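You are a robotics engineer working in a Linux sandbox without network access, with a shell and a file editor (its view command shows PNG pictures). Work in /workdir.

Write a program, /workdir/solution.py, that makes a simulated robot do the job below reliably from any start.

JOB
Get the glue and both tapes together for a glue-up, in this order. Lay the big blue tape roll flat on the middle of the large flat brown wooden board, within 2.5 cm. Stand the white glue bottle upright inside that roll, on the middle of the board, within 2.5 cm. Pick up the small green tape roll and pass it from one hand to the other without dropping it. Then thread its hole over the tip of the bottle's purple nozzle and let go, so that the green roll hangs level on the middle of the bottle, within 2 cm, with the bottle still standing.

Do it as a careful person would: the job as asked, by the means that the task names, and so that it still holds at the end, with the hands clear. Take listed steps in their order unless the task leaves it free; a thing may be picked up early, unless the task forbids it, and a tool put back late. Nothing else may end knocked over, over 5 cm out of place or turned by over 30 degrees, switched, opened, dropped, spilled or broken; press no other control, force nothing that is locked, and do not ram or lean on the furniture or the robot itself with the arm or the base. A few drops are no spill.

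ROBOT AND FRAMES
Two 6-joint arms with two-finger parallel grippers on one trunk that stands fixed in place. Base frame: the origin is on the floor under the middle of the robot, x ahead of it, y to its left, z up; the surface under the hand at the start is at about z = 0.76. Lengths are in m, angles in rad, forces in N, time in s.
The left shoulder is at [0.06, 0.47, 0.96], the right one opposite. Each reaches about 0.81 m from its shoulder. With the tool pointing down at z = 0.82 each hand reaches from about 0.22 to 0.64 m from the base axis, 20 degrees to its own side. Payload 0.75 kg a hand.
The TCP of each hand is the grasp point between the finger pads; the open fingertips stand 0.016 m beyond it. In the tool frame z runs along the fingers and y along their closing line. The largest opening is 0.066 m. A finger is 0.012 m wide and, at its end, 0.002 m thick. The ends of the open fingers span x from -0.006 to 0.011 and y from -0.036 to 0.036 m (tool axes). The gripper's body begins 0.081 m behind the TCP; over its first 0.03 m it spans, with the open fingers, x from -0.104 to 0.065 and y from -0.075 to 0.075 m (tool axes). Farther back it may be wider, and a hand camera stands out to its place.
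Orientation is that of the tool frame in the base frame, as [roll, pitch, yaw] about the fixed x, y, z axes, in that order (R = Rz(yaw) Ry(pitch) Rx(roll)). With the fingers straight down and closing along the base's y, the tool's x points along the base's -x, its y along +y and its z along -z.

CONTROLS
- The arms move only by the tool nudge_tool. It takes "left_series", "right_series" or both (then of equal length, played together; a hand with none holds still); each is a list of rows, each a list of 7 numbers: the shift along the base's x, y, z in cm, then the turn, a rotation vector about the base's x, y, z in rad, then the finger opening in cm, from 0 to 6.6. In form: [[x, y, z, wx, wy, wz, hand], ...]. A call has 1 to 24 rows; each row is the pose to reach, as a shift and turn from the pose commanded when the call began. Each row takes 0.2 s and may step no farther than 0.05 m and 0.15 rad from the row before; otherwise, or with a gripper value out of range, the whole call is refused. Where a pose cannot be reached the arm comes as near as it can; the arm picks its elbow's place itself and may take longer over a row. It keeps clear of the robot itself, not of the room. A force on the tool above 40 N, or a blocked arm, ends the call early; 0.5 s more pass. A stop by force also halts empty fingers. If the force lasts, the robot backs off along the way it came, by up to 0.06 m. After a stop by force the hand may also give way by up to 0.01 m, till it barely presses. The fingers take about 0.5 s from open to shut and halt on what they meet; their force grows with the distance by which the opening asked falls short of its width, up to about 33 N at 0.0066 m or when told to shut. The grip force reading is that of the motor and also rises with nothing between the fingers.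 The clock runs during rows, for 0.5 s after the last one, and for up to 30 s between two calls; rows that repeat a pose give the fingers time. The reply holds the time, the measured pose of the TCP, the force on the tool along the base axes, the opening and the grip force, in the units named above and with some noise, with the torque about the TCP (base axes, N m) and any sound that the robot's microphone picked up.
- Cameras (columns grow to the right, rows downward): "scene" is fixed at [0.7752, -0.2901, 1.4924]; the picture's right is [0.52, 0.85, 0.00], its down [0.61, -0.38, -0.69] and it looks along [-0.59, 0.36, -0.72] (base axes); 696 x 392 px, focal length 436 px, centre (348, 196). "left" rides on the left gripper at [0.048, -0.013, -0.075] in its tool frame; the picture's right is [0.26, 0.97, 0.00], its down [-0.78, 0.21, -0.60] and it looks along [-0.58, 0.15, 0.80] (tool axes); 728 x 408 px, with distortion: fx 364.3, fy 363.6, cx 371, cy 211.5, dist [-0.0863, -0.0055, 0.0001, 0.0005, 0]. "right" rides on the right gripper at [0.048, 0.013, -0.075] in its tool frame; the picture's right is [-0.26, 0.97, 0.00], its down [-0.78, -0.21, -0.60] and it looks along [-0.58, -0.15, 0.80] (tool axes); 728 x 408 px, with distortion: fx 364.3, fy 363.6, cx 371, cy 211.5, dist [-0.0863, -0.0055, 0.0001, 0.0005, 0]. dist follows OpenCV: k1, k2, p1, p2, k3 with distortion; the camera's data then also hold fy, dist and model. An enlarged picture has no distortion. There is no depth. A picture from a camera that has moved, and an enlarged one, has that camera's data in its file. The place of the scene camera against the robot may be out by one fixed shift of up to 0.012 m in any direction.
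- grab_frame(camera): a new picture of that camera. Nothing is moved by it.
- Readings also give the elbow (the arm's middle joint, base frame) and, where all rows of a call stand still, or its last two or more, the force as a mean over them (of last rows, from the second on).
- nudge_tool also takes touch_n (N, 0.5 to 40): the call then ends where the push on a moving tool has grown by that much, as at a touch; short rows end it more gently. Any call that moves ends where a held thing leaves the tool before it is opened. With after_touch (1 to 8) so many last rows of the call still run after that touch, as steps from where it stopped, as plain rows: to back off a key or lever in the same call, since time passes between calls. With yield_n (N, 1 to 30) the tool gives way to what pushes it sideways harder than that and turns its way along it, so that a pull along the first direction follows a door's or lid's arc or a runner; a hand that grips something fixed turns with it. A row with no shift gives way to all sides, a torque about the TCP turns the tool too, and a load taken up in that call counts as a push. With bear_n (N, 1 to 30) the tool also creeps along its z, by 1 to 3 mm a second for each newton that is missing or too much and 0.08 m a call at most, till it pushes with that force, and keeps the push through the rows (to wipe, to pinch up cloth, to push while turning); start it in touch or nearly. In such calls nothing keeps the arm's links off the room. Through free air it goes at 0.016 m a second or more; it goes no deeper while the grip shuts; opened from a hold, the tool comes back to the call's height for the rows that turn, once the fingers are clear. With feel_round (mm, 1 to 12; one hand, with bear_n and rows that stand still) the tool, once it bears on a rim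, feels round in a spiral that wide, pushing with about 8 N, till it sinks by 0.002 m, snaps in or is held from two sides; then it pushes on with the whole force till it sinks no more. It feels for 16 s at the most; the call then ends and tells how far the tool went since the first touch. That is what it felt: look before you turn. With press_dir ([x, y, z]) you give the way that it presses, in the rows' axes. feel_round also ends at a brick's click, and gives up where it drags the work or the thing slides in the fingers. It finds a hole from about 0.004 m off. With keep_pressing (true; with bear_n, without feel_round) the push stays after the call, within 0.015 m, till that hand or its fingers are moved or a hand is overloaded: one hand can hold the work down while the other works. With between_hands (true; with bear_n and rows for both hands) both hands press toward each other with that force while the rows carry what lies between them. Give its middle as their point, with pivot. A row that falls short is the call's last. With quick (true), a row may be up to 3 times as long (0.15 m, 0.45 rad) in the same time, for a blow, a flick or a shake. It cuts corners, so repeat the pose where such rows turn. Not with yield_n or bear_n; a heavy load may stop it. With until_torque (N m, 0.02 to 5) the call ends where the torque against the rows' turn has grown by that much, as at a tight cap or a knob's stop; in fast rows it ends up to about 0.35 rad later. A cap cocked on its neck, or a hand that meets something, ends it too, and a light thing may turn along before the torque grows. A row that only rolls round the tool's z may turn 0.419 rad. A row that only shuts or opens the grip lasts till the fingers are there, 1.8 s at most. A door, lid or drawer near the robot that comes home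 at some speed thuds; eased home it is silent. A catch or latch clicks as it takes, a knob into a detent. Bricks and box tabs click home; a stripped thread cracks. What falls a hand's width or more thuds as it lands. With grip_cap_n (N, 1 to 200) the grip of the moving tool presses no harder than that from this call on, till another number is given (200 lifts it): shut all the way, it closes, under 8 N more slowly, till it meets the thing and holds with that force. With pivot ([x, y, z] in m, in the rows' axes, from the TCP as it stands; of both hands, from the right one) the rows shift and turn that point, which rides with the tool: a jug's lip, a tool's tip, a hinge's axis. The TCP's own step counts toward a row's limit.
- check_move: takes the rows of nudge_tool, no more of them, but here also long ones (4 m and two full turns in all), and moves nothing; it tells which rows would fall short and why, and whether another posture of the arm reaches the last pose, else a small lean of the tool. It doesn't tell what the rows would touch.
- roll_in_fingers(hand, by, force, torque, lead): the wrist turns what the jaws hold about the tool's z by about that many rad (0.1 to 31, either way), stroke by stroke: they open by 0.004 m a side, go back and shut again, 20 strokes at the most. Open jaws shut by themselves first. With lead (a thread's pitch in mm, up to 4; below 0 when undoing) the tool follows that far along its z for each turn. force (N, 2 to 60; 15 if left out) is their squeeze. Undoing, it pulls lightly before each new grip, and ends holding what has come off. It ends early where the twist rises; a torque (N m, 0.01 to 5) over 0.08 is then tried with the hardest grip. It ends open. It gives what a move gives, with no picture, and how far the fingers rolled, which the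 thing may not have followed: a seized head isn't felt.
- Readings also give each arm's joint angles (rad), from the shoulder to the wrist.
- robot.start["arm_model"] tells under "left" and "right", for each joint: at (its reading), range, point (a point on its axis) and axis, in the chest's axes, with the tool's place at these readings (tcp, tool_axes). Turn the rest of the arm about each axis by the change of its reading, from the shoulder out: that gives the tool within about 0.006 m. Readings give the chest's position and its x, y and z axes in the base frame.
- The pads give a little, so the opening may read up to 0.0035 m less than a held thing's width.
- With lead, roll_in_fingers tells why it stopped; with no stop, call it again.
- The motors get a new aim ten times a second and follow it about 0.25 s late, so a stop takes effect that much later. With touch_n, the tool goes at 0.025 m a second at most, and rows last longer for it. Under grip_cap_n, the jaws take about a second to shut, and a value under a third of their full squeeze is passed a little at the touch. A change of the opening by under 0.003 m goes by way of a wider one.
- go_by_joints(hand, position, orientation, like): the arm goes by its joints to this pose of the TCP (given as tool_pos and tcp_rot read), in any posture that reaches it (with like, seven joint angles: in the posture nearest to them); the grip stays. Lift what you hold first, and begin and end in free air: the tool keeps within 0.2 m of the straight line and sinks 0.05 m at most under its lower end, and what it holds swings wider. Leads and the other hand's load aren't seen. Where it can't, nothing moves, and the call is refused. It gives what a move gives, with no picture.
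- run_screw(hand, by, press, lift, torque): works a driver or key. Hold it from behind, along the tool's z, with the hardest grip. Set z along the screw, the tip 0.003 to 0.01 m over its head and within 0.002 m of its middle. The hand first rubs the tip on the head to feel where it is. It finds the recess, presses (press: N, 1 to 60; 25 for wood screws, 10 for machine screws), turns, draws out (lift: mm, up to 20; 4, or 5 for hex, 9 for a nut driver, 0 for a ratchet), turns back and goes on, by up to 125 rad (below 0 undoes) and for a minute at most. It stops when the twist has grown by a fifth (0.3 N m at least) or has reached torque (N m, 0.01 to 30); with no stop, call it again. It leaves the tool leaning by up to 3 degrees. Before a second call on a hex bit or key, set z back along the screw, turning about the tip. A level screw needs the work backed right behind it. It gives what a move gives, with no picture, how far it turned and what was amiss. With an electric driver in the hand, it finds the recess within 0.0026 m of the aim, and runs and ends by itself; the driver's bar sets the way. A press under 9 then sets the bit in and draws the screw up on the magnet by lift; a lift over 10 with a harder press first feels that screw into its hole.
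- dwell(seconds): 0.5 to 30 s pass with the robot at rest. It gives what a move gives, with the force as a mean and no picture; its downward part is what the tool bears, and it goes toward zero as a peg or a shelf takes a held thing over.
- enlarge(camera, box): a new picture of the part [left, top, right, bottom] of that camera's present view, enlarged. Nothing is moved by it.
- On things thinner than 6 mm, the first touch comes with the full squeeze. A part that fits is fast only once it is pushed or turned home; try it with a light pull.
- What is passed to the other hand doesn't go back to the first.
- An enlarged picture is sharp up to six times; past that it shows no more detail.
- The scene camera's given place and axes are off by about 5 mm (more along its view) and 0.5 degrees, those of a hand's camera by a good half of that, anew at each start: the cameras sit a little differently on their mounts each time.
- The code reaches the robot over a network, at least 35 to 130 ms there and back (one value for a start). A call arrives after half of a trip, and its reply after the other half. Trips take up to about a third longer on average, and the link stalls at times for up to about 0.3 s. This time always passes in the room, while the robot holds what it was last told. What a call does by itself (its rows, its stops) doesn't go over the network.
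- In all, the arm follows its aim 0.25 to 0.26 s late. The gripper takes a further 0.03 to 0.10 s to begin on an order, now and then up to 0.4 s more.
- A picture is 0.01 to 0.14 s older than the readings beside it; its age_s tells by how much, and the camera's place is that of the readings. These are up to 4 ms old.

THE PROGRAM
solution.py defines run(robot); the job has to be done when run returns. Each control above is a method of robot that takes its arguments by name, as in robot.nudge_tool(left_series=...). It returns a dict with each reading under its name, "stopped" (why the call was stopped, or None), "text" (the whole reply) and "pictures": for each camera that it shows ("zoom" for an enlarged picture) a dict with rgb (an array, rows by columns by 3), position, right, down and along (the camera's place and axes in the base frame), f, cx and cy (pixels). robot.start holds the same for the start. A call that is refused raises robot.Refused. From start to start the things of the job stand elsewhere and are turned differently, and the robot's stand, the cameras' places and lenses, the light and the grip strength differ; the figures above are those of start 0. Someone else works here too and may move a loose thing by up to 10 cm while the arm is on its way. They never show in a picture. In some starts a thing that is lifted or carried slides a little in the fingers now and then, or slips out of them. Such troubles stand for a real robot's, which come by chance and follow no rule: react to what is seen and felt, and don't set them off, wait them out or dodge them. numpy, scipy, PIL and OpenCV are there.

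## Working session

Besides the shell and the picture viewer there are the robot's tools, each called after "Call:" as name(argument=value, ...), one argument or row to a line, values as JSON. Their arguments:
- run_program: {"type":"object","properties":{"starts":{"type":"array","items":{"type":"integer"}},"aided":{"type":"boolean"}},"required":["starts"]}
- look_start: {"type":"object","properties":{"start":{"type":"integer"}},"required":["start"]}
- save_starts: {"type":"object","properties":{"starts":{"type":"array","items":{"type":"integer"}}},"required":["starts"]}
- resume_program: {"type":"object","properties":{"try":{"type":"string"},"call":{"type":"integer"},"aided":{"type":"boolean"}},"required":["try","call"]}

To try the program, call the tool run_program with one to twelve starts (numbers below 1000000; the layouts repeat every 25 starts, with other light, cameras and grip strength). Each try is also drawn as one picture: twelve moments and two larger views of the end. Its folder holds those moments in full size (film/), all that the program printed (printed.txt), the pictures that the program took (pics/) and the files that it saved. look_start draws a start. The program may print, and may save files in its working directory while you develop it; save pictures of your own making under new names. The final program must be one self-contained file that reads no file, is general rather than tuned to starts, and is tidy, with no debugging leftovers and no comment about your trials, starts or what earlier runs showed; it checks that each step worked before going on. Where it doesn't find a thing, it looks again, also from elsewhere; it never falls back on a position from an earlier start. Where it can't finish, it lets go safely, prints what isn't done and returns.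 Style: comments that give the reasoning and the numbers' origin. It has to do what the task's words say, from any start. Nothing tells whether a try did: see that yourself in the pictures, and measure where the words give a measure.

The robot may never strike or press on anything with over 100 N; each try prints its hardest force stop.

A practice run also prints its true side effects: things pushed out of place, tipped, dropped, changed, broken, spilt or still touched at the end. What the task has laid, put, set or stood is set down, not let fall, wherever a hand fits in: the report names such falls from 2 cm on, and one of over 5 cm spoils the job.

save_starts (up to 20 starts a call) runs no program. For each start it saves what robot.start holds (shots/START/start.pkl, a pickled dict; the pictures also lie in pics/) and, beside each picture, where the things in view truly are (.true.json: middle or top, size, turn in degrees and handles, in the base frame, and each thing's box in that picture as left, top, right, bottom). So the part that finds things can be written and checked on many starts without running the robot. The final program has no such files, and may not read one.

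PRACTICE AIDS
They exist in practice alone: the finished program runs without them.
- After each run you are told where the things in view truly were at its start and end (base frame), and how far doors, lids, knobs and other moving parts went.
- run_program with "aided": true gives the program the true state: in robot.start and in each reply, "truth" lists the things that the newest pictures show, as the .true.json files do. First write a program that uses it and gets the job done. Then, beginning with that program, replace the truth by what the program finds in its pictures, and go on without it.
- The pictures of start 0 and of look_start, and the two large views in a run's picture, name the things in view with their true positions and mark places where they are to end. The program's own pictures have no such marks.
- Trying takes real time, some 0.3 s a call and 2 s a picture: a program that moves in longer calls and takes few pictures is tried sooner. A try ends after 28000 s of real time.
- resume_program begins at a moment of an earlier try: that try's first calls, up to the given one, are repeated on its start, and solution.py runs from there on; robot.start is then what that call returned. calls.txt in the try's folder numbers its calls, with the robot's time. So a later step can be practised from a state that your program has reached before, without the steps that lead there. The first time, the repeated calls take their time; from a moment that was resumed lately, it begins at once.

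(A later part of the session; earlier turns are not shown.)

```bash
cd /workdir && cat dev/src/d_arm.py dev/src/e_world.py
```

```text
# ---------------------------------------------------------------------------------------------
# The arms. Lengths and ranges are those of robot.start["arm_model"]: a waist, two pitch joints
# and a wrist whose three axes meet, so the joints for a pose follow in closed form.
# ---------------------------------------------------------------------------------------------

SIDE = {"left": -1.0, "right": 1.0}         # the left arm's waist and rolls count the other way round
SHOULDER = {hand: np.array([0.06, -0.47 * SIDE[hand], 0.96]) for hand in HANDS}
UPPER, BEND = np.hypot(0.05955, 0.3), np.arctan2(0.05955, 0.3)     # the upper arm is cranked
FORE, HAND = 0.3, 0.1997
LOW = np.array([-3.05, -1.81, 0.04, -2.96, -1.83, -2.96])
HIGH = np.array([3.05, 1.22, 3.10, 2.96, 2.19, 2.96])
TOOL_AXES = rot_y(np.pi / 2)                # the tool frame when the hand points straight ahead
FINGERTIP = 0.016                           # how far the fingertips stand beyond the TCP


class Trouble(Exception):
    """A step did not go as planned; the job goes on from whatever is then seen."""


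def links(hand, q):
    """Elbow, wrist and tool pose for the joints q."""
    waist = rot_z(SIDE[hand] * q[0])
    elbow = SHOULDER[hand] + waist @ rot_y(q[1] + BEND) @ (UPPER * UP)
    fore = waist @ rot_y(q[1] + q[2] - np.pi / 2)
    wrist = elbow + FORE * fore[:, 0]
    axes = fore @ rot_x(SIDE[hand] * q[3]) @ rot_y(q[4]) @ rot_x(SIDE[hand] * q[5]) @ TOOL_AXES
    return elbow, wrist, pose(wrist + HAND * axes[:, 2], axes)


def tool_at(hand, q):
    return links(hand, q)[2]


def joints_for(hand, T):
    """The joints for a tool pose, elbow up, with the wrist bent either way; none if out of reach."""
    wrist = T[:3, 3] - HAND * T[:3, 2] - SHOULDER[hand]
    span = norm(wrist)
    if not 0.1 < span < UPPER + FORE - 0.002:
        return []
    shoulder = (np.arctan2(norm(wrist[:2]), wrist[2]) - BEND
                - np.arccos((UPPER ** 2 + span ** 2 - FORE ** 2) / (2 * UPPER * span)))
    elbow = np.pi + BEND - np.arccos((UPPER ** 2 + FORE ** 2 - span ** 2) / (2 * UPPER * FORE))
    M = (rot_z(heading(wrist)) @ rot_y(shoulder + elbow - np.pi / 2)).T @ T[:3, :3] @ TOOL_AXES.T
    return [np.array([SIDE[hand] * heading(wrist), shoulder, elbow, SIDE[hand] * np.arctan2(k * M[1, 0], -k * M[2, 0]),
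                      k * np.arccos(np.clip(M[0, 0], -1, 1)), SIDE[hand] * np.arctan2(k * M[0, 1], k * M[0, 2])])
            for k in (1, -1)]


def tool_axes(azimuth, tilt, spin=0.0):
    """Fingers that lean from straight down toward the azimuth, spun about themselves. With no
    spin they close level and the camera is on the low side."""
    return rot_z(azimuth) @ rot_y(np.pi / 2 - tilt) @ rot_x(spin) @ TOOL_AXES


def dead_band(hand, q):
    """How far each joint's aim lies from the joint while it moves down and while it moves up:
    sag and friction, in mrad, measured against the levers of upper arm, forearm and hand."""
    upper, fore = UPPER * np.sin(q[1] + BEND), FORE * np.sin(q[1] + q[2])
    tool = HAND * tool_at(hand, q)[:3, 2] @ rot_z(SIDE[hand] * q[0])[:, 0]
    down = [-2.7, -15.2 - 91.6 * upper - 42.9 * fore - 16.1 * tool, -0.4 - 47.9 * fore - 5.4 * tool, -4, -3 - 17 * tool, -4]
    up = [2.7, -2 - 20 * upper + 5 * fore, 7 - 23.9 * fore - 3.7 * tool, 4, 4 - 19 * tool, 4]
    return np.array([down, up]) * 1e-3


def finger_distance(p, opening):
    """Distance to the fingers, in the tool frame: wedges that thicken outward from their tips."""
    back, out = FINGERTIP - p[..., 2], np.abs(p[..., 1]) - opening / 2
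    grown = np.clip(back, 0, 0.1)
    return outside(np.maximum(-back, back - 0.1), np.maximum(-out, 0.82 * (out - np.minimum(0.003 + 0.7 * grown, 0.036))),
                   np.abs(p[..., 0] - 0.002) - 0.005 - 0.17 * grown)


# Balls (x, y, z, radius in the tool frame) that fill the gripper's body as it is described:
# the rail, the block on the -x side, the camera and the wrist.
BODY_BALLS = np.array([[x, y, -0.096, 0.021] for x in (-0.014, 0.014) for y in (-0.056, -0.02, 0.02, 0.056)]
                      + [[-0.055, 0, -0.112, 0.028], [-0.08, 0, -0.108, 0.03], [0.048, 0.013, -0.088, 0.02],
                         [0.048, -0.013, -0.088, 0.02], [0, 0, -0.13, 0.036], [0, 0, -0.165, 0.036]])


def finger_balls(opening):
    return np.array([[0.002, side * (opening / 2 + out), z, radius] for side in (-1, 1) for out, z, radius in
                     ((0.003, 0.011, 0.005), (0.007, 0.0, 0.008), (0.012, -0.015, 0.012), (0.017, -0.036, 0.018),
                      (0.017, -0.062, 0.018))])


class Arm:
    """One arm. Its true joints differ from its readings by `offset`, and its true tool pose from
    that of the true joints by the small move `rest`; pictures keep both up to date. Postures
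    outside this class are always true joints."""

    def __init__(self, robot, hand):
        self.robot, self.hand = robot, hand
        self.offset, self.rest = np.zeros(6), np.zeros(6)
        self.bias = np.zeros(6)             # what a load adds to the dead band
        self.grip = OPEN                    # the opening last asked for
        self.take(robot.start)
        self.aim = self.read.copy()

    def take(self, reply):
        joints = np.delete(reply[self.hand + "_joint angles"], 2)     # the third of the seven is no joint
        self.read_pose = pose(reply[self.hand + "_tool_pos"],
                              Rotation.from_euler("xyz", reply[self.hand + "_tcp_rot"]).as_matrix())
        # The tool's position reads more steadily than the joints do, so it sets the first three.
        for _ in range(2):
            slip = self.read_pose[:3, 3] - tool_at(self.hand, joints)[:3, 3]
            joints[:3] += np.linalg.lstsq(self.jacobian(joints)[:3, :3], slip, rcond=0.05)[0]
        self.read, self.width = joints, reply[self.hand + "_width"]

    @property
    def q(self):
        return self.read + self.offset

    def tool(self, q=None):
        return moved(tool_at(self.hand, self.q if q is None else q), self.rest)

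    def jacobian(self, q):
        T = tool_at(self.hand, q)
        return np.stack([move_between(T, tool_at(self.hand, q + 1e-5 * e)) for e in np.eye(6)], 1) / 1e-5

    def calibrate(self, T):
        """Makes the model agree with the seen tool pose, mostly by the joints: they are what sags."""
        J = self.jacobian(self.q)
        spread = J @ J.T * 0.03 ** 2 + np.diag([0.003] * 3 + [0.006] * 3) ** 2
        error = move_between(tool_at(self.hand, self.q), T)
        self.offset = self.offset + 0.03 ** 2 * J.T @ np.linalg.solve(spread, error)
        self.rest = move_between(tool_at(self.hand, self.q), T)

    def postures(self, T):
        return [q for q in joints_for(self.hand, moved(T, -self.rest)) if self.margins(q).min() > 0]

    def margins(self, q):
        return np.minimum(q - self.offset - LOW, HIGH - q + self.offset)

    def line(self, q, *goals, step=0.02):
        """The postures along straight lines from q through the tool poses, or None if the arm
        cannot follow them without a jump."""
        path = [q]
        for goal in goals:
            start = self.tool(path[-1])
            move = move_between(start, goal)
            count = int(max(norm(move[:3]) / step, norm(move[3:]) / (4 * step))) + 1
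            for share in np.arange(1, count + 1) / count:
                near = [q for q in self.postures(moved(start, share * move)) if np.abs(q - path[-1]).max() < 0.3 + 5 * step]
                if not near:
                    return None
                path.append(near[0])
        return path

    def balls(self, q, opening):
        """Balls that fill the fingers, the gripper's body and the arm's links, in the base frame."""
        elbow, wrist, _ = links(self.hand, q)
        hand = np.vstack([finger_balls(opening), BODY_BALLS])
        rods = np.vstack([np.linspace(wrist, elbow, 8), np.linspace(elbow, SHOULDER[self.hand], 7)[1:]])
        return np.vstack([np.c_[to_world(self.tool(q), hand[:, :3]), hand[:, 3]], np.c_[rods, np.full(len(rods), 0.04)]])

    def send(self, aims, **options):
        """Plays joint aims as rows of nudge_tool, none of them over its limits of 5 cm and 0.15 rad."""
        poses = []
        for before, aim in zip([self.aim, *aims], aims):
            move = move_between(tool_at(self.hand, before), tool_at(self.hand, aim))
            count = int(max(norm(move[:3]) / 0.04, norm(move[3:]) / 0.12)) + 1
            poses += list(np.linspace(before, aim, count + 1)[1:])
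        for first in range(0, len(poses), 24):
            start, chunk = tool_at(self.hand, self.aim), poses[first:first + 24]
            rows = [(np.r_[move_between(start, tool_at(self.hand, aim)), self.grip] * [100, 100, 100, 1, 1, 1, 100])
                    .round(5).tolist() for aim in chunk]
            self.aim = chunk[-1]
            self.call(self.robot.nudge_tool, **{self.hand + "_series": rows}, **options)

    def call(self, control, **arguments):
        try:
            reply = control(**arguments)
        except self.robot.Refused as refusal:
            self.aim = self.read + dead_band(self.hand, self.read).mean(0)
            raise Trouble(f"the {self.hand} arm refused a move: {refusal}") from refusal
        self.take(reply)
        if reply["stopped"]:
            self.aim = self.read + dead_band(self.hand, self.read).mean(0)
            raise Trouble(f"the {self.hand} arm stopped: {reply['stopped']}")

    def follow(self, path, speed):
        """Moves along postures, easing in and out. Each joint is aimed past its goal by the edge
        of its dead band, which brings the tool to within a millimetre or two."""
        path = np.array(path) - self.offset
        moves = [move_between(tool_at(self.hand, a), tool_at(self.hand, b)) for a, b in zip(path, path[1:])]
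        way = np.cumsum([0] + [max(norm(m[:3]), 0.2 * norm(m[3:]), 1e-6) for m in moves])
        count = int(1.5 * way[-1] / (0.2 * speed)) + 2
        shares = (1 - np.cos(np.pi * np.arange(1, count + 1) / count)) / 2
        at, aim, aims = self.read, self.aim, []
        for q in np.stack([np.interp(shares * way[-1], way, joint) for joint in path.T], 1):
            driven = np.abs(q - at) > 0.001
            down, up = dead_band(self.hand, q) + self.bias
            aim, at = np.where(driven, q + np.where(q > at, up, down), aim), np.where(driven, q, at)
            aims.append(aim)
        driven = aim != self.aim
        self.send(aims + [aim])
        miss = at - self.read
        if np.abs(miss).max() > 0.15:
            raise Trouble(f"the {self.hand} arm did not follow its path")
        self.bias = np.clip(self.bias + 0.5 * miss * driven, -0.012, 0.012)

    def glide(self, *goals, speed=0.06):
        path = self.line(self.q, *goals, step=0.01)
        if path is None:
            raise Trouble(f"the {self.hand} arm cannot reach its goal from here")
        self.follow(path, speed)

    def swing(self, goal):
        """Goes straight in joint space; legs of 0.9 rad at most leave the robot no other way."""
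        start, goal = self.read, goal - self.offset
        for q in np.linspace(start, goal, int(np.abs(goal - start).max() / 0.9) + 2)[1:]:
            down, up = dead_band(self.hand, q)
            self.aim, self.bias = q + np.where(goal > start, up, down), np.zeros(6)
            T = tool_at(self.hand, self.aim)
            self.call(self.robot.go_by_joints, hand=self.hand, position=T[:3, 3].tolist(),
                      orientation=roll_pitch_yaw(T), like=np.insert(self.aim, 2, 0).tolist())

    def fingers(self, opening):
        """Sets the opening, with rows that stand still to give the fingers their second."""
        self.grip, self.bias = float(np.clip(opening, 0, OPEN)), np.zeros(6)
        self.send([self.aim] * 5)


# ---------------------------------------------------------------------------------------------
# What is known of the world: one pose each for the scene camera, the hands and the things,
# with a common covariance that moves widen and pictures narrow.
# ---------------------------------------------------------------------------------------------

# The robot's own stand as the scene camera shows it, with some room to spare.
PLATE_LOW, PLATE_HIGH = (-0.26, -0.62, 0.76), (0.16, 0.62, 0.845)
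MAST = np.array([[-0.21, 0.0, 0.84], [-0.21, 0.0, 1.6]])

# Straight edges of the open fingers as the left camera sees them (tool frame, mm; mirrored for
# the right), each with the finger on its right, and how much each counts.
FINGER_EDGES = np.array([[[12.8, -58.6, -19.5], [7.6, -36.3, 17.4]], [[6.7, -33.8, 18.4], [-1.1, -33.7, 18.4]],
                         [[-0.6, -32.7, 9.0], [-6.1, -32.8, -47.6]], [[-12.8, 33.7, -35.2], [-2.0, 33.1, 10.0]],
                         [[-0.7, 34.6, 18.7], [6.0, 34.5, 18.6]], [[8.3, 37.4, 17.3], [6.2, 65.9, -8.2]]]) / 1000
FINGER_WEIGHTS = (1, 0.5, 1, 1, 0.5, 1)


def stand_distance(p):
    return np.minimum(box_distance(p, PLATE_LOW, PLATE_HIGH), rod_distance(p, *MAST, 0.035))


def ball_distance(p, balls):
    return (norm(p[:, None] - balls[:, :3]) - balls[:, 3]).min(1)


def spreads(across=0.0, height=0.0, tilt=0.0, turn=0.0):
    """Standard deviations of a pose: in m across and in height, in degrees of tilt and of turn."""
    return np.array([across, across, height, tilt * DEG, tilt * DEG, turn * DEG])


def mount_shift(hand, view):
    """How far a hand camera sits off its given place, from where the dark open fingers show."""
    mirror = np.array([1, -SIDE[hand], 1])
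    shift = np.zeros(3)
    for half, step, blur in ((10, 1, 2.5), (1.25, 0.25, 1.2)):
        shade = np.log(cv2.GaussianBlur(view.rgb.mean(2), (0, 0), blur) + 0.08)
        slope = np.dstack(np.gradient(shade)[::-1]).astype(np.float32)
        shifts = shift + np.array(list(itertools.product(np.arange(-half, half + step / 2, step), repeat=3))) / 1000
        score = 0
        for edge, weight in zip(FINGER_EDGES * mirror, FINGER_WEIGHTS):
            pixels, _ = view.project(view.mount, np.linspace(*edge, 20) - shifts[:, None])
            dx, dy = (pixels[:, -1] - pixels[:, 0]).mean(0) * mirror[1]
            score = score + weight * np.tanh(sample(slope, pixels) @ [dy, -dx] / np.hypot(dx, dy) * 6 * blur).mean(1)
        shift = shifts[score.argmax()]
    return shift


class World:
    def __init__(self, robot):
        self.robot = robot
        self.arms = {hand: Arm(robot, hand) for hand in HANDS}
        self.lenses = robot.start["pictures"]
        self.poses = {"scene": camera_pose(self.lenses["scene"])}
        self.mounts = {"scene": np.eye(4)}
        self.covariance = np.eye(6 * len(BODIES))
        self.held = {}                      # thing: the hand that carries it
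        self.synced = {}                    # hand: its joint readings when its pose was last carried forward
        # The spreads are the stated errors of the scene camera and of the arms' readings.
        self.put("scene", self.poses["scene"], spreads(0.009, 0.009, 0.5, 0.5))
        for hand, arm in self.arms.items():
            self.mounts[hand] = inverse(arm.read_pose) @ camera_pose(self.lenses[hand])
            self.synced[hand] = arm.read
            self.put(hand, arm.tool(), spreads(0.012, 0.012, 3, 3))

    def things(self):
        return [name for name in SHAPES if name in self.poses]

    def load(self, hand):
        return [name for name in self.held if self.held[name] == hand]

    def put(self, name, T, spread):
        """Sets a body's pose anew, apart from all that was known of it."""
        self.poses[name] = T
        self.covariance[SLOT[name]] = self.covariance[:, SLOT[name]] = 0
        self.covariance[SLOT[name], SLOT[name]] = np.diag(spread ** 2)

    def loosen(self, name, spread, about=None):
        """Allows for an unseen move of a body, with all that it carries, about a point."""
        about = self.poses[name][:3, 3] if about is None else about
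        G = np.zeros((len(self.covariance), 6))
        for body in [name] + self.load(name):
            G[SLOT[body]] = np.eye(6)
            G[SLOT[body]][:3, 3:] = np.cross(self.poses[body][:3, 3] - about, np.eye(3))
        self.covariance = self.covariance + G * spread ** 2 @ G.T

    def sync(self):
        """Carries the hands, and what they hold, forward to the newest readings."""
        for hand, arm in self.arms.items():
            for thing in self.load(hand):
                self.poses[thing] = arm.tool() @ np.linalg.inv(self.poses[hand]) @ self.poses[thing]
            self.poses[hand] = arm.tool()
            share = min(norm(arm.read - self.synced[hand]) / 1.5, 1.0)
            self.loosen(hand, share * spreads(0.010, 0.010, 2.5, 2.5))
            self.synced[hand] = arm.read

    def calibrate_mounts(self):
        for hand, arm in self.arms.items():
            if arm.width < OPEN - 0.001:
                arm.fingers(OPEN)
            self.mounts[hand] = shifted(self.mounts[hand], mount_shift(hand, self.photograph(hand)))

    def photograph(self, camera, points=None):
        """An enlarged picture of the part of a camera's view that holds the points (or of all of
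        it); None if they are out of its sight. Enlarged pictures are sharp and free of distortion."""
        lens = self.lenses[camera]
        size = np.array(lens["rgb"].shape[1::-1], float)
        low, high = np.zeros(2), size
        if points is not None:
            p = to_local(self.poses[camera] @ self.mounts[camera], points)
            if p[:, 2].max() < 0.02:
                return None
            plane = np.clip(p[:, :2] / np.maximum(p[:, 2:], 0.02), -1.2, 1.2)
            pixels = [lens["cx"], lens["cy"]] + lens["f"] * plane * (1 + lens.get("dist", [0])[0] * norm(plane)[:, None] ** 2)
            low, high = np.maximum(pixels.min(0), low), np.minimum(pixels.max(0), high)
            if (high - low).min() < 12:
                return None
            half = size / 2 * max(((high - low) / size).max(), 1 / 6)       # sharp up to six times
            middle = np.clip((low + high) / 2, half, size - half)
            low, high = middle - half, middle + half
        reply = self.robot.enlarge(camera=camera, box=np.r_[low, high].round().astype(int).tolist())
        return View(reply["pictures"]["zoom"], camera, self.mounts[camera])

    def views_of(self, names):
        points = []
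        for name in names:
            shape = SHAPES[name]
            r = shape.radius + 0.012
            points.append(to_world(self.poses[name], np.array(list(itertools.product((-r, r), (-r, r), (-0.01, shape.height + 0.01))))))
        views = [self.photograph(camera, np.vstack(points)) for camera in ("scene", *HANDS)]
        return [view for view in views if view]

    def solids(self, poses, view, name):
        """Distance functions of whatever may stand between a camera and a thing."""
        solids = [stand_distance]
        solids += [lambda p, other=other: SHAPES[other].distance(to_local(poses[other], p))
                   for other in SHAPES if other in poses and other != name]
        for hand, arm in self.arms.items():
            solids.append(lambda p, arm=arm: finger_distance(to_local(poses[arm.hand], p), arm.width) - 0.001)
            if hand != view.carrier:
                solids.append(lambda p, balls=arm.balls(arm.q, arm.width)[10:]: ball_distance(p, balls))
        sight = np.linspace(to_world(poses[name], UP * SHAPES[name].height / 2), view.camera(poses)[:3, 3], 30)
        size = np.hypot(SHAPES[name].radius, SHAPES[name].height / 2)
        return [solid for solid in solids if (solid(sight) - np.linspace(size, 0, 30)).min() < 0.02]

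    def accept(self, poses, covariance):
        self.poses, self.covariance = dict(poses), (covariance + covariance.T) / 2
        for hand, arm in self.arms.items():
            arm.calibrate(self.poses[hand])

    def look(self, *names):
        """Measures all that the three cameras show around the named things. One that is not
        where it was is sought; Trouble if it is one of the named and is not found."""
        self.sync()
        self.loosen("scene", spreads(0.0002, 0.0002, 0.01, 0.01))
        for hand in HANDS:
            self.loosen(hand, spreads(0.0005, 0.0005, 0.2, 0.2))
        for name in self.things():
            if name in self.held:           # it may have slid or turned between the fingers
                self.loosen(name, spreads(0.002, 0.002, 3, 3), self.poses[self.held[name]][:3, 3])
            else:
                self.loosen(name, spreads(0.001, 0.0001, 0.05, 1))
        views = self.views_of(names)
        poses, covariance, support = fit(self.poses, self.covariance, views, self.things(), self.solids)
        lost = [name for name in self.things() if missing(support, name, name in names)]
        if lost:
            for name in lost:
                if not self.search(name) and name in names:
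                    raise Trouble(f"the {LABELS[name]} is not where it was")
            poses, covariance, support = fit(self.poses, self.covariance, self.views_of(names), self.things(), self.solids)
        self.accept(poses, covariance)
        return support

    def search(self, name, views=None):
        """Seeks a thing in the whole of all views: places with its colour are ranked by how its
        outline fits there, and the best are tried on enlarged pictures. True if it is found."""
        self.sync()
        before = dict(self.poses), self.covariance.copy()
        if name in self.held:
            guesses = [(self.poses[name], spreads(0.012, 0.012, 15, 15))]
        else:
            views = views or [self.photograph(camera) for camera in ("scene", *HANDS)]
            guesses = [(T, spreads(0.015, 0.0005, 0.2, 20)) for T in self.candidates(name, views)]
        for T, spread in guesses:
            self.put(name, T, spread)
            poses, covariance, support = fit(self.poses, self.covariance, self.views_of([name]), [name], self.solids)
            if any(found > max(0.65 * possible, 25) for found, possible in support.values()):
                self.accept(poses, covariance)
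                return True
            self.poses, self.covariance = dict(before[0]), before[1].copy()
        return False

    def candidates(self, name, views):
        shape, ranked = SHAPES[name], []
        for view in views:
            camera = view.camera(self.poses)
            eye = camera[:3, 3]

            def on_bench(pixels):
                rays = np.c_[(pixels - view.centre) / view.f, np.ones(len(pixels))] @ camera[:3, :3].T
                return eye + rays * (BENCH_Z + shape.mark[2] - eye[2]) / np.minimum(rays[:, 2:], -1e-6) - shape.mark

            spots = on_bench(np.argwhere(view.colour(shape.colour) > 0.5)[:, ::-1])
            spots = spots[np.minimum(*(norm(spots - SHOULDER[hand]) for hand in HANDS)) < 1.0]
            cells, counts = np.unique((spots[:, :2] / 0.04).round(), axis=0, return_counts=True)
            for cell, count in zip(cells * 0.04, counts):
                pixel, depth = view.project(camera, np.r_[cell, BENCH_Z] + shape.mark)
                # The board fills whole cells; a roll or a cap has 1 square cm of colour in one at least.
                if count * (depth / view.f) ** 2 < (6e-4 if name == "board" else 1e-4):
                    continue
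                for turn in shape.headings[::2]:
                    T = pose(np.r_[cell, BENCH_Z], rot_z(turn))
                    shift, score = match(view, {**self.poses, name: T}, name, 0.035 * view.f / depth, 0.003)
                    ranked.append((score, pose(on_bench(pixel + shift[None])[0], T[:3, :3])))
        best = []
        for score, T in sorted(ranked, key=lambda entry: -entry[0]):
            if score > 0.3 and all(norm(T[:3, 3] - other[:3, 3]) > 0.05 for other in best):
                best.append(T)
        return best[:3]


def total(support, name):
    return sum((counts for (_, thing), counts in support.items() if thing == name), np.zeros(2))


def missing(support, name, needed):
    """Whether views that should show a thing do not. One that is needed must also be in some view."""
    found, possible = total(support, name)
    if needed:
        return found < max(0.45 * possible, 8)
    return possible > 40 and found < 0.2 * possible
```

```bash
cd /workdir && cat dev/src/f_plan.py
```

```text
# ---------------------------------------------------------------------------------------------
# Planning: every thing that is carried is round where it is held, so a grasp may be turned about
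# the thing's axis, at the pick and again at the goal. All turns are tried, and weighed by how
# easy they are on the arm and how much room they leave.
# ---------------------------------------------------------------------------------------------

TURNS = np.arange(24) * 15 * DEG
CLUTTER_Z = BENCH_Z + 0.05      # the brush and the cloth stay under this; they are not sought


class Grasp:
    """The tool's pose in a thing's frame, where it comes from, the opening it comes with, and
    the width it should close on."""

    def __init__(self, tool, entry, opening, width, cost=0.0):
        self.tool, self.entry, self.opening, self.width, self.cost = tool, entry, opening, width, cost

    def turned(self, angle):
        R = rot_z(angle)
        return Grasp(pose(axes=R) @ self.tool, R @ self.entry, self.opening, self.width, self.cost)

    def stations(self, T):
        """Tool poses on the way to a thing at T: where the camera sees it whole and a hand that is
        2 cm off still misses it, just short of it, and around it."""
        near = shifted(self.tool, self.entry)
        return [T @ shifted(near, -0.07 * near[:3, 2]), T @ near, T @ self.tool]


def wall_grasps(roll):
    """One finger in the hole, one outside, the tips 4 mm over the roll's underside. The hand may
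    lean along the wall to reach farther."""
    thickness = roll.radius - roll.hole
    for tilt, side in itertools.product(np.array([0, 15, 30, 45]) * DEG, (1, -1)):
        place = [roll.wall, -side * 0.006 * np.sin(tilt), 0.004 + FINGERTIP * np.cos(tilt) + 0.005 * np.sin(tilt)]
        yield Grasp(pose(place, tool_axes(side * np.pi / 2, tilt)), UP * (roll.height + 0.012),
                    thickness + 0.7 * roll.hole + 0.008, thickness, (tilt / 0.5) ** 2)


def cap_grasps(bottle):
    """Across the stiff cap: the bottle then hangs plumb and is not squeezed."""
    for tilt, spin in itertools.product(np.array([30, 45, 60, 75]) * DEG, (0, np.pi)):
        axes = tool_axes(0, tilt, spin)
        place = UP * bottle.cap[:2, 0].mean() - (0.002 + 0.004 * np.cos(tilt)) * axes[:, 2] - 0.002 * axes[:, 0]
        yield Grasp(pose(place, axes), -0.045 * axes[:, 2], OPEN, 2 * bottle.cap[0, 1], ((tilt - 1.0) / 0.4) ** 2)


def face_grasps(roll):
    """From the side, on the two flat faces, the tips 1.5 mm short of the hole: this leaves the
    hole free for the cap. It needs the roll to be in the air."""
    for spin in (np.pi / 2, -np.pi / 2):
        axes = tool_axes(0, np.pi / 2, spin)
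        place = np.array([-roll.hole - 0.0015 - FINGERTIP, 0, roll.height / 2]) - 0.002 * axes[:, 0]
        yield Grasp(pose(place, axes), -0.03 * axes[:, 2], 0.046, roll.height)


def strain(arm, q):
    """Grows as a joint nears its stop, the elbow gets straight or the two rolls get in line: there
    the arm could not make the corrections that the pictures will ask for."""
    short = np.r_[0.4 - arm.margins(q), 1.4 * (BEND + 0.75 - q[2]), 0.5 - abs(q[4])]
    return ((np.maximum(short, 0) / 0.15) ** 2).sum()


def ball_gap(balls, others):
    return (ball_distance(balls[:, :3], others) - balls[:, 3]).min()


def sight_gap(eye, point, balls):
    return (rod_distance(balls[:, :3], point, eye, 0) - balls[:, 3]).min()


class Planner:
    def __init__(self, world):
        self.world = world

    def room(self, balls, touched=(), gone=()):
        """The least gap between an arm's balls and the stand, the bench or a thing. The fingers
        (the first ten balls) may meet what is `touched`; what is `gone` counts for nothing."""
        poses, hand = self.world.poses, balls[:-6]
        gaps = [(stand_distance(hand[:, :3]) - hand[:, 3]).min(), (hand[10:, 2] - hand[10:, 3]).min() - BENCH_Z - 0.02]
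        for name in self.world.things():
            if name not in gone:
                part = hand[10:] if name in touched else hand
                gaps.append((SHAPES[name].distance(to_local(poses[name], part[:, :3])) - part[:, 3]).min())
        return min(gaps)

    def options(self, arm, stations, opening, touched=(), gone=(), watched=None):
        """(cost, postures) for each way in which the arm can pass through the tool poses."""
        for q in arm.postures(stations[0]):
            chain = [q]
            for T in stations[1:]:
                chain += [p for p in arm.postures(T) if np.abs(p - chain[-1]).max() < 1.0][:1]
            if len(chain) < len(stations):
                continue
            balls = [arm.balls(q, opening) for q in chain]
            room = min(self.room(b, touched, gone) for b in balls)
            if room > 0.002:
                over_clutter = (balls[-1][10:, 2] - balls[-1][10:, 3]).min() - CLUTTER_Z
                cost = (max(strain(arm, q) for q in chain) + (max(0.03 - room, 0) / 0.008) ** 2
                        + (max(0.025 - over_clutter, 0) / 0.015) ** 2 + 0.1 * (chain[-1][3:] ** 2).sum())
                if watched is not None:
                    cost += 3 * ramp(sight_gap(self.world.poses["scene"][:3, 3], watched, balls[-1][10:]), 0.04, 0.0)
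                yield cost, chain

    def picks(self, arm, name, grasp, T=None):
        """(cost, postures, turned grasp) for a thing, cheapest first."""
        gone = () if T is None else (name,)
        T = self.world.poses[name] if T is None else T
        found = [(cost + grasp.cost, chain, turned) for turned in map(grasp.turned, TURNS)
                 for cost, chain in self.options(arm, turned.stations(T), turned.opening, (name,), gone)]
        return sorted(found, key=lambda option: option[0])

    def placings(self, arm, name, grip, site, hover):
        """(cost, postures) for bringing a thing, level, from `hover` over a site down on to it,
        with the tool at `grip` in the thing's frame; cheapest first."""
        found = []
        for turn in TURNS:
            T = pose(site, rot_z(turn)) @ grip
            found += self.options(arm, [shifted(T, UP * hover), T], 0.04, SHAPES, (name,), site + UP * 0.02)
        return sorted(found, key=lambda option: option[0])

    def transfer(self, name, grasps, site, hover, hands=HANDS):
        """The best (arm, grasp, postures at the pick, postures at the site) for moving a thing."""
        plans = []
        for arm, grasp in itertools.product([self.world.arms[hand] for hand in hands], grasps):
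            picks = self.picks(arm, name, grasp)[:8]
            placings = self.placings(arm, name, grasp.tool, site, hover)[:8] if picks else []
            for (first, start, turned), (second, end) in itertools.product(picks, placings):
                plans.append((first + second + 0.3 * np.abs(start[-1] - end[0]).sum(), arm, turned, start, end))
        for _, arm, grasp, start, end in sorted(plans, key=lambda plan: plan[0])[:200]:
            if name != "bottle" or next(self.level_paths(arm, start[-1], end[0]), None):
                return arm, grasp, start, end
        return None

    @staticmethod
    def level_paths(arm, start, goal):
        """Paths up, across and down that do not tip what is carried, the lowest first."""
        a, b = arm.tool(start), arm.tool(goal)
        for rise in (0.0, 0.02, 0.05, 0.1, 0.15, 0.2):
            z = max(a[2, 3], b[2, 3]) + rise
            path = arm.line(start, shifted(a, UP * (z - a[2, 3])), shifted(b, UP * (z - b[2, 3])), b)
            if path and np.abs(path[-1] - goal).max() < 0.1 and min(abs(q[4]) for q in path) > 0.12:
                yield path

    @staticmethod
    def joint_routes(arm, start, goal):
        """Corner postures of ways that are straight in joint space, the arm more and more raised."""
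        for first, last in ((0, 0), (0.25, 0), (0, 0.25), (0.25, 0.25), (0.6, 0.25), (0.25, 0.6), (0.6, 0.6), (1.0, 1.0)):
            corners = [q - lift * np.eye(6)[1] for q, lift in ((start, first), (goal, last)) if lift]
            if all(arm.margins(q).min() > 0.05 for q in corners):
                yield [start, *corners, goal]

    def path_room(self, arm, path):
        """The least gap along a path, for the arm and its load, also to the other arm and the
        clutter. Near its ends, which may be tight by design, the gaps count for more."""
        world, other = self.world, self.world.arms[OTHER[arm.hand]]
        load = world.load(arm.hand)
        others, ends, gaps = other.balls(other.q, other.width), [arm.tool(q)[:3, 3] for q in (path[0], path[-1])], []
        for q in path:
            balls, T = arm.balls(q, arm.width), arm.tool(q)
            gap = min(self.room(balls, gone=load), ball_gap(balls, others), T[2, 3] - FINGERTIP - CLUTTER_Z + 0.02)
            for name in load:
                corners = np.vstack([part for _, part in SHAPES[name].parts])[::4]
                points = to_world(T @ inverse(arm.tool()) @ world.poses[name], corners)
                gap = min(gap, points[:, 2].min() - CLUTTER_Z + 0.02, stand_distance(points).min(),
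                          ball_distance(points, others).min(),
                          *(SHAPES[thing].distance(to_local(world.poses[thing], points)).min()
                            for thing in world.things() if thing != name))
            gaps.append(gap + max(0.03 - 0.5 * min(norm(T[:3, 3] - end) for end in ends), 0))
        return min(gaps)

    def perch(self, arm, site, busy):
        """A posture from which an idle arm's camera sees a site, out of the way of the other arm's
        postures `busy` and out of the scene camera's sight of the things."""
        other, eye, found = self.world.arms[OTHER[arm.hand]], self.world.poses["scene"][:3, 3], []
        others, last = np.vstack([other.balls(q, OPEN) for q in busy]), other.balls(busy[-1], 0.03)[10:]
        toward = heading(site - SHOULDER[arm.hand])
        for swing, out, z in itertools.product(np.arange(-75, 76, 25) * DEG, (0.24, 0.32, 0.42), (1.06, 1.16)):
            place = np.r_[SHOULDER[arm.hand][:2], z] + rot_z(toward + swing)[:, 0] * out
            # The free part of the picture lies 25 degrees off the fingers' direction.
            tilt = np.arctan2(norm((site - place)[:2]), z - site[2]) - 25 * DEG
            for q in arm.postures(pose(place, tool_axes(heading(site - place), tilt))):
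                balls = arm.balls(q, OPEN)
                room = min(self.room(balls), ball_gap(balls, others))
                hides = sum(ramp(sight_gap(eye, point, balls), 0.08, 0.02) for point in
                            [site, site] + [self.world.poses[name][:3, 3] for name in self.world.things()])
                # Two cameras fix a place best when they look at it from different sides.
                alike = ((place - site) @ (eye - site) / norm(place - site) / norm(eye - site)) ** 2
                found.append((strain(arm, q) + (max(0.1 - room, 0) / 0.015) ** 2 + 2 * hides + 4 * alike
                              + 6 * ramp(sight_gap(place, site, last), 0.06, 0.0) + 3 * norm(place - site)
                              + 0.3 * np.abs(q - arm.q).sum(), q))
        return min(found, key=lambda option: option[0])[1]

    def meeting(self, giver, taker, site, hover):
        """Where and how the green roll changes hands: (giver's posture, taker's postures, grasp).
        It stays near where it was picked up, so that there is something under it."""
        T, plans = self.world.poses["green"], []
        grip = inverse(T) @ giver.tool()
        way = ((site + SHOULDER[taker.hand]) / 2 - T[:3, 3]) * [1, 1, 0]
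        grasps = [(grasp, self.placings(taker, "green", grasp.tool, site, hover)) for grasp in face_grasps(SHAPES["green"])]
        for distance, rise in itertools.product((0, 0.08, 0.16, 0.24, 0.32), (0.10, 0.16)):
            place = T[:3, 3] + way / norm(way) * distance + UP * rise
            offers = [(cost, chain[0], turn) for turn in TURNS[::2] for cost, chain in
                      self.options(giver, [pose(place, rot_z(turn)) @ grip], 0.04, gone=("green",))]
            for grasp, placings in grasps:
                takes = self.picks(taker, "green", grasp, pose(place))[:5] if placings else []
                for (first, q, turn), (second, chain, turned) in itertools.product(offers, takes):
                    gap = ball_gap(taker.balls(chain[-1], grasp.opening), giver.balls(q, 0.03))
                    body_gap = ball_gap(taker.balls(chain[-1], grasp.opening)[10:], giver.balls(q, 0.03)[10:])
                    cost = (first + second + placings[0][0] + 5 * distance + 10 * rise + (max(0.012 - gap, 0) / 0.003) ** 2
                            + (max(0.05 - body_gap, 0) / 0.012) ** 2 + 0.3 * np.abs(chain[-1] - placings[0][1][0]).sum())
                    plans.append((cost, q, chain, turned.turned(-turn)))
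        if not plans:
            raise Trouble("the hands find no place to meet")
        return min(plans, key=lambda plan: plan[0])[1:]
```

```bash
cd /workdir && cat dev/src/g_job.py; cat dev/debug.py
```

```text
# ---------------------------------------------------------------------------------------------
# The job. Each round looks at how things stand and does the first step that is not done, so a
# thing that was moved, slid or fell is dealt with like any other state.
# ---------------------------------------------------------------------------------------------

STEPS = {"blue": "the blue roll does not lie flat on the middle of the board",
         "bottle": "the glue bottle does not stand inside the blue roll",
         "green": "the green roll does not hang on the bottle"}
# The green roll comes to rest where the bottle's shoulder is as wide as its hole. It is let go
# 6 mm higher, which leaves the lower finger room to open.
GREEN_REST, GREEN_RELEASE = 0.121, 0.127
# Heights over the goal at which a thing is lined up anew, and how closely (m). The first is clear
# of what it goes on or in; the bottle has 5 mm of play in the blue roll, the cap 3 mm in the green.
DESCENTS = {"blue": ((0.05, 0.004), (0.01, 0.003)),
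            "bottle": ((0.05, 0.003), (0.032, 0.0015), (0.01, 0.002)),
            "green": ((0.065, 0.002), (0.03, 0.001), (0.012, 0.002))}


class Job:
    def __init__(self, robot):
        self.world = World(robot)
        self.arms, self.planner = self.world.arms, Planner(self.world)
        self.receiver = None                # the hand to which the green roll has been passed

    def at(self, name):
        self.world.sync()
        return self.world.poses[name]

    def site(self, name):
        """Where a thing's underside is to go."""
        top = to_world(self.at("board"), UP * Board.height)
        if name == "green":
            return to_world(self.at("bottle"), UP * GREEN_RELEASE)
        return top if name == "blue" else np.r_[self.at("blue")[:2, 3], top[2]]

    def done(self, name):
        """Whether a step holds, by measures a little stricter than those of the job."""
        if name in self.world.held or not {name, "board"} <= set(self.world.things()):
            return False
        T, middle = self.at(name), self.site("blue")
        if name == "green":
            x, y, z = to_local(self.at("bottle"), T[:3, 3])
            return np.hypot(x, y) < 0.01 and abs(z - GREEN_REST) < 0.012 and lean(T) < 12 * DEG
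        return (norm((T[:3, 3] - middle)[:2]) < 0.02 and abs(T[2, 3] - middle[2]) < 0.006 and lean(T) < 5 * DEG
                and norm((T[:3, 3] - self.site(name))[:2]) < 0.02)

    def travel(self, arm, *goals):
        """Brings an arm, with its load, to the first of the postures to which there is a clear way."""
        self.world.sync()
        load = self.world.load(arm.hand)
        best = -np.inf, None, None
        for goal in goals:
            ways = [(path, None) for path in self.planner.level_paths(arm, arm.q, goal)] if load else []
            if load != ["bottle"]:
                ways += [(np.vstack([np.linspace(a, b, 16) for a, b in zip(corners, corners[1:])]), corners[1:])
                         for corners in self.planner.joint_routes(arm, arm.q, goal)]
            for path, corners in ways:
                # A level path is followed to millimetres; one in joint space sags by up to 3 cm.
                room = self.planner.path_room(arm, path) - (0.015 if corners else 0)
                if room > best[0]:
                    best = room, path, corners
                if room > 0.025:
                    break
            if best[0] > 0.025:
                break
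        room, path, corners = best
        if room < 0.005:
            raise Trouble(f"the {arm.hand} arm finds no clear way")
        if corners is None:
            arm.follow(path, 0.12)
        for q in corners or ():
            arm.swing(q)

    def line_up(self, arm, goal, names, tolerance):
        """Moves the tool to goal(), looks, and corrects until it is there."""
        for _ in range(4):
            arm.glide(goal())
            self.world.look(*names)
            miss = move_between(arm.tool(), goal())
            if norm(miss[:3]) > 0.025:
                raise Trouble("something has moved")
            if norm(miss[:3]) < tolerance and norm(miss[3:]) < 2 * DEG:
                return
        if norm(miss[:3]) > tolerance + 0.003:
            raise Trouble(f"the {arm.hand} hand does not get to its place")

    def take(self, arm, name, grasp):
        """From the first station of a grasp: closes in on a thing and grips it."""
        planned = self.at(name)
        if name not in self.world.held:     # it may have been moved while the arm was on its way
            self.world.loosen(name, spreads(0.012, 0, 0, 5))
        self.world.look(name)
        if norm((self.at(name) - planned)[:3, 3]) > 0.035:
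            raise Trouble(f"the {LABELS[name]} has been moved")
        self.line_up(arm, lambda: grasp.stations(self.at(name))[1], [name], 0.004)
        if grasp.opening < OPEN:
            arm.fingers(grasp.opening)
        self.line_up(arm, lambda: grasp.stations(self.at(name))[2], [name], 0.0025)
        arm.fingers(0)
        self.world.sync()
        # The pads give up to 3.5 mm, and flat pads bridge the curve of a roll's hole.
        if not -0.005 < arm.width - grasp.width < 0.006:
            arm.fingers(grasp.opening)
            raise Trouble(f"the fingers did not close on the {LABELS[name]}")
        self.world.loosen(name, spreads(0.003, 0.002, 3, 5))
        self.world.held[name] = arm.hand

    def lift(self, arm, name):
        arm.glide(shifted(arm.tool(), UP * 0.055))
        self.world.look(name)

    def set_down(self, arm, name, site, descents, around):
        """Carries a thing over its site, lowers it in stages and lets go."""
        def goal(height):
            T = self.at(name)
            return pose(site() + UP * height, levelled(T)[:3, :3]) @ inverse(T) @ arm.tool()

        grip = inverse(self.at(name)) @ arm.tool()
        placings = self.planner.placings(arm, name, grip, site(), descents[0][0])
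        placings.sort(key=lambda option: option[0] + 0.3 * np.abs(option[1][0] - arm.q).sum())
        self.travel(arm, *[chain[0] for _, chain in placings[:12]])
        planned = site()
        self.world.look(name, *around)
        if norm(site() - planned) > 0.03:
            raise Trouble("the goal has been moved")
        for height, tolerance in descents:
            self.line_up(arm, lambda: goal(height), [name, *around], tolerance)
        # What is set on something is aimed 1.5 mm lower, so that it bears for sure, and lightly.
        arm.glide(goal(0 if name == "green" and around else -0.0015), speed=0.02)
        self.world.look(name, *around)
        if abs(self.at(name)[2, 3] - site()[2]) > 0.005:
            raise Trouble(f"the {LABELS[name]} does not go all the way down")
        self.let_go(arm, name)
        self.world.look(name, *around)

    def let_go(self, arm, name):
        self.world.sync()
        level = abs(arm.tool()[2, 1]) > 0.7         # one finger is under the thing
        arm.fingers(arm.width + (0.009 if level else 0.022))
        del self.world.held[name]
        self.world.loosen(name, spreads(0.003, 0.005, 4, 5) if level else spreads(0.002, 0.002, 2, 3))
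        self.back_off(arm)

    def back_off(self, arm):
        """Takes a hand out of close quarters: up with a load or from above, else along its fingers."""
        T = arm.tool()
        steep = T[2, 2] < -0.65 or arm.hand in self.world.held.values()
        near = shifted(T, 0.04 * (UP if steep else -T[:3, 2]))
        far = shifted(near, 0.05 * (UP if arm.hand in self.world.held.values() else -T[:3, 2]))
        path = arm.line(arm.q, near, far, step=0.01) or arm.line(arm.q, near, step=0.01)
        if path:
            arm.follow(path, 0.06)

    def watch(self, arm, site, busy):
        if arm.grip < OPEN and arm.hand not in self.world.held.values():
            arm.fingers(OPEN)
        self.travel(arm, self.planner.perch(arm, site, busy))

    def fetch(self, name, plan, site):
        arm, grasp, start, end = plan
        self.watch(self.arms[OTHER[arm.hand]], site, [arm.q] + start + end)
        if arm.grip < OPEN:
            arm.fingers(OPEN)
        self.travel(arm, start[0])
        self.take(arm, name, grasp)
        self.lift(arm, name)

    def stack(self, name, grasps, around):
        if name not in self.world.held:
            plan = self.planner.transfer(name, list(grasps), self.site(name), DESCENTS[name][0][0])
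            if plan is None:
                raise Trouble(f"neither arm can bring the {LABELS[name]} to the board")
            self.fetch(name, plan, self.site(name) + UP * 0.03)
        self.set_down(self.arms[self.world.held[name]], name, lambda: self.site(name), DESCENTS[name], around)

    def hang_green(self):
        roll, site, hover = SHAPES["green"], self.site("green"), DESCENTS["green"][0][0]
        if "green" not in self.world.held:
            plans = []
            for giver, taker in itertools.permutations(self.arms.values()):
                picks = [pick for grasp in wall_grasps(roll) for pick in self.planner.picks(giver, "green", grasp)[:1]]
                placings = [p for grasp in face_grasps(roll) for p in self.planner.placings(taker, "green", grasp.tool, site, hover)[:1]]
                plans += [(a[0] + b[0], giver, a[2], a[1]) for a in picks for b in placings]
            if not plans:
                raise Trouble("no hand can pick up the green roll while the other reaches the bottle")
            _, giver, grasp, start = min(plans, key=lambda plan: plan[0])
            self.fetch("green", (giver, grasp, start, []), self.at("green")[:3, 3])
        if self.world.held["green"] != self.receiver:
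            self.hand_over(self.arms[self.world.held["green"]], site, hover)
        taker = self.arms[self.receiver]
        placings = self.planner.placings(taker, "green", inverse(self.at("green")) @ taker.tool(), site, hover)
        self.watch(self.arms[OTHER[self.receiver]], site, [taker.q] + (placings[0][1] if placings else []))
        self.set_down(taker, "green", lambda: self.site("green"), DESCENTS["green"], ["bottle"])

    def hand_over(self, giver, site, hover):
        taker = self.arms[OTHER[giver.hand]]
        offer, chain, grasp = self.planner.meeting(giver, taker, site, hover)
        self.travel(giver, offer)
        self.world.look("green")
        self.travel(taker, self.planner_start(taker, grasp, chain))
        self.take(taker, "green", grasp)
        self.receiver = taker.hand
        giver.fingers(giver.width + 0.014)
        self.back_off(giver)
        self.world.look("green")

    def planner_start(self, arm, grasp, chain):
        return min(arm.postures(grasp.stations(self.at("green"))[0]) or chain[:1], key=lambda q: np.abs(q - chain[0]).sum())

    def survey(self):
        views = None
        for name in SHAPES:
            if name not in self.world.things():
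                views = views or [self.world.photograph(camera) for camera in ("scene", *HANDS)]
                if not self.world.search(name, views):
                    raise Trouble(f"the {LABELS[name]} is not found")

    def run(self):
        self.world.calibrate_mounts()
        for _ in range(10):
            try:
                self.survey()
                if not self.done("blue"):
                    self.stack("blue", wall_grasps(SHAPES["blue"]), ["board"])
                elif not self.done("bottle"):
                    self.stack("bottle", cap_grasps(SHAPES["bottle"]), ["blue"])
                elif not self.done("green"):
                    self.hang_green()
                else:
                    break
            except Trouble as trouble:
                print("Trying again:", trouble)
                for arm in self.arms.values():
                    self.back_off(arm)
        print([text for name, text in STEPS.items() if not self.done(name)])


def run(robot):
    Job(robot).run()


# ---- development hooks (not part of the final program) ----
import pickle as _pickle, time as _time, traceback as _tb
_NAMES={'masking tape':'blue','insulating tape':'green','walnut offcut':'board','glue bottle':'bottle'}
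_D=dict(n=0,truth={},log=[],t=0.0,fit=None,calls=0,out=[])
np.set_printoptions(linewidth=250,suppress=True,precision=1)
def _say(*a): _D['out'].append(' '.join(map(str,a)))
class _Spy:
    def __init__(s,r): s._r=r; s.start=r.start; s.Refused=r.Refused
    def __getattr__(s,k):
        def f(**a):
            _D['calls']+=1; r=getattr(s._r,k)(**a); _D['t']=r.get('t',_D['t'])
            for t in r.get('truth') or []:
                if t['name'] in _NAMES: _D['truth'][_NAMES[t['name']]]=t
            if r.get('stopped'): _say('   STOP',k,r['stopped'],'|',r['text'][:300])
            if 'sound' in r and r['sound']: _say('   SOUND',r['sound'])
            return r
        return f
_fit0=fit
def fit(e,c,views,names,solids):
    out=_fit0(e,c,views,names,solids); _D['fit']=(views,names,solids,out,e); _dump(); return out
def _dump():
    views,names,solids,(poses,cov,support),e=_D['fit']; _D['n']+=1; ims=[]
    for v in views:
        im=np.uint8(255*v.rgb[:,:,::-1]**0.8).copy()
        for n in names:
            for colour,pts,nr in outline(v,poses,n,solids(poses,v,n)):
                px,_=v.project(v.camera(poses),to_world(poses[n],pts)); off,ok=find_edges(v,colour,px,nr,4)
                for p,o,g in zip(px,off,ok): cv2.circle(im,tuple(np.int32(p*16)),16,(0,255,255) if g and abs(o)<1.6 else (0,0,255),-1,shift=4)
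        cv2.putText(im,'%d %s'%(_D['n'],v.carrier),(5,22),0,0.7,(0,255,0),2); c=np.zeros((409,728,3),np.uint8); k=min(728/im.shape[1],409/im.shape[0],1)
        if k<1: im=cv2.resize(im,None,fx=k,fy=k)
        c[:im.shape[0],:im.shape[1]]=im[:409,:728]; ims.append(c)
    while len(ims)<3: ims.append(np.zeros((409,728,3),np.uint8))
    cv2.imwrite('look%03d.jpg'%_D['n'],np.hstack(ims),[1,85])
_look0=World.look
def _look(self,*names,**k):
    _D['truth']={}; before={h:a.tool() for h,a in self.arms.items()}
    try: return _look0(self,*names,**k)
    finally:
        sup=_D['fit'][3][2]; s=' '.join('%s.%s=%d/%d'%(v.carrier[0],n[:3],*x) for (v,n),x in sup.items() if n in names)
        err={}
        for n,t in _D['truth'].items():
            if n in self.poses: err[n]=1000*(to_world(self.poses[n],UP*SHAPES[n].height/2)-t['centre'])
        ref=err.get(names[-1] if len(names)>1 else 'board',np.zeros(3))
        es=' '.join('%s%s lean %.1f/%s'%(n[:3],(err[n]-ref).round(1),lean(self.poses[n])/DEG,_D['truth'][n]['tilt']) for n in names[:1] if n in err)
        hs=' '.join('%s%s'%(h[0],(move_between(before[h],a.tool())*[1e3,1e3,1e3,57.3,57.3,57.3]).round(1)) for h,a in self.arms.items() if norm(move_between(before[h],a.tool()))>0.004)
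        gs=' '.join('grip%s w%.1f'%((1000*to_local(self.poses[n],self.poses[h][:3,3])).round(0),1000*self.arms[h].width) for n,h in self.held.items() if n in self.poses)
        if names[0]=='green' and 'bottle' in names and 'green' in self.poses and 'bottle' in self.poses:
            G=inverse(self.poses['bottle'])@self.poses['green']; gs+=' seat%s tip%s'%((1000*to_world(G,UP*0.0095)-[0,0,9.5]).round(1),(G[:2,2]/DEG).round(1))
        _say('  look',_D['n'],'c%d t%.0f'%(_D['calls'],_D['t']),s,'|',es,'|',hs,'|',gs)
        _D['log'].append(dict(n=_D['n'],names=names,poses=dict(self.poses),cov=self.covariance.copy(),read={h:a.read for h,a in self.arms.items()},width={h:a.width for h,a in self.arms.items()},held=dict(self.held),truth=dict(_D['truth']),mounts=dict(self.mounts),before=before,calls=_D['calls'],synced=dict(self.synced),lenses={c:{k:(v if k!='rgb' else v.shape) for k,v in l.items()} for c,l in self.lenses.items()},arms={h:{k:np.copy(v) for k,v in a.__dict__.items() if k not in('robot','hand')} for h,a in self.arms.items()}))
World.look=_look
def _trace(cls,name,show):
    f0=getattr(cls,name)
    def f(self,*a,**k):
        _say(name,show(self,*a,**k),'c%d'%_D['calls']); return f0(self,*a,**k)
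    setattr(cls,name,f)
_trace(Job,'take',lambda s,arm,name,g:'%s %s tilt %.0f q%s'%(arm.hand,name,np.arccos(-(s.world.poses[name]@g.tool)[2,2])/DEG,arm.q.round(2).tolist()))
_trace(Job,'set_down',lambda s,arm,name,*a:'%s %s'%(arm.hand,name))
_trace(Job,'let_go',lambda s,arm,name:'%s %s q%s'%(arm.hand,name,arm.q.round(2).tolist()))
_trace(Job,'hand_over',lambda s,*a:'')
_trace(World,'search',lambda s,name,*a,**k:name)
_glide0=Arm.glide
def _glide(self,*g,**k):
    _glide0(self,*g,**k); m=move_between(g[-1],self.tool())
    if norm(m[:3])>0.002: _say('   glide miss',(1000*m).round(1))
Arm.glide=_glide
_print0=print
def print(*a): _say('PRINT',*a); _print0(*a)
_run0=run
def run(robot):
    t=_time.time()
    try: _run0(_Spy(robot))
    except Exception: print(_tb.format_exc()[-700:])
    _print0('looks',_D['n'],'calls',_D['calls'],'real %.0f'%(_time.time()-t))
    open('trace.txt','w').write('\n'.join(_D['out'])+'\n'); _pickle.dump(_D['log'],open('log.pkl','wb'))
```

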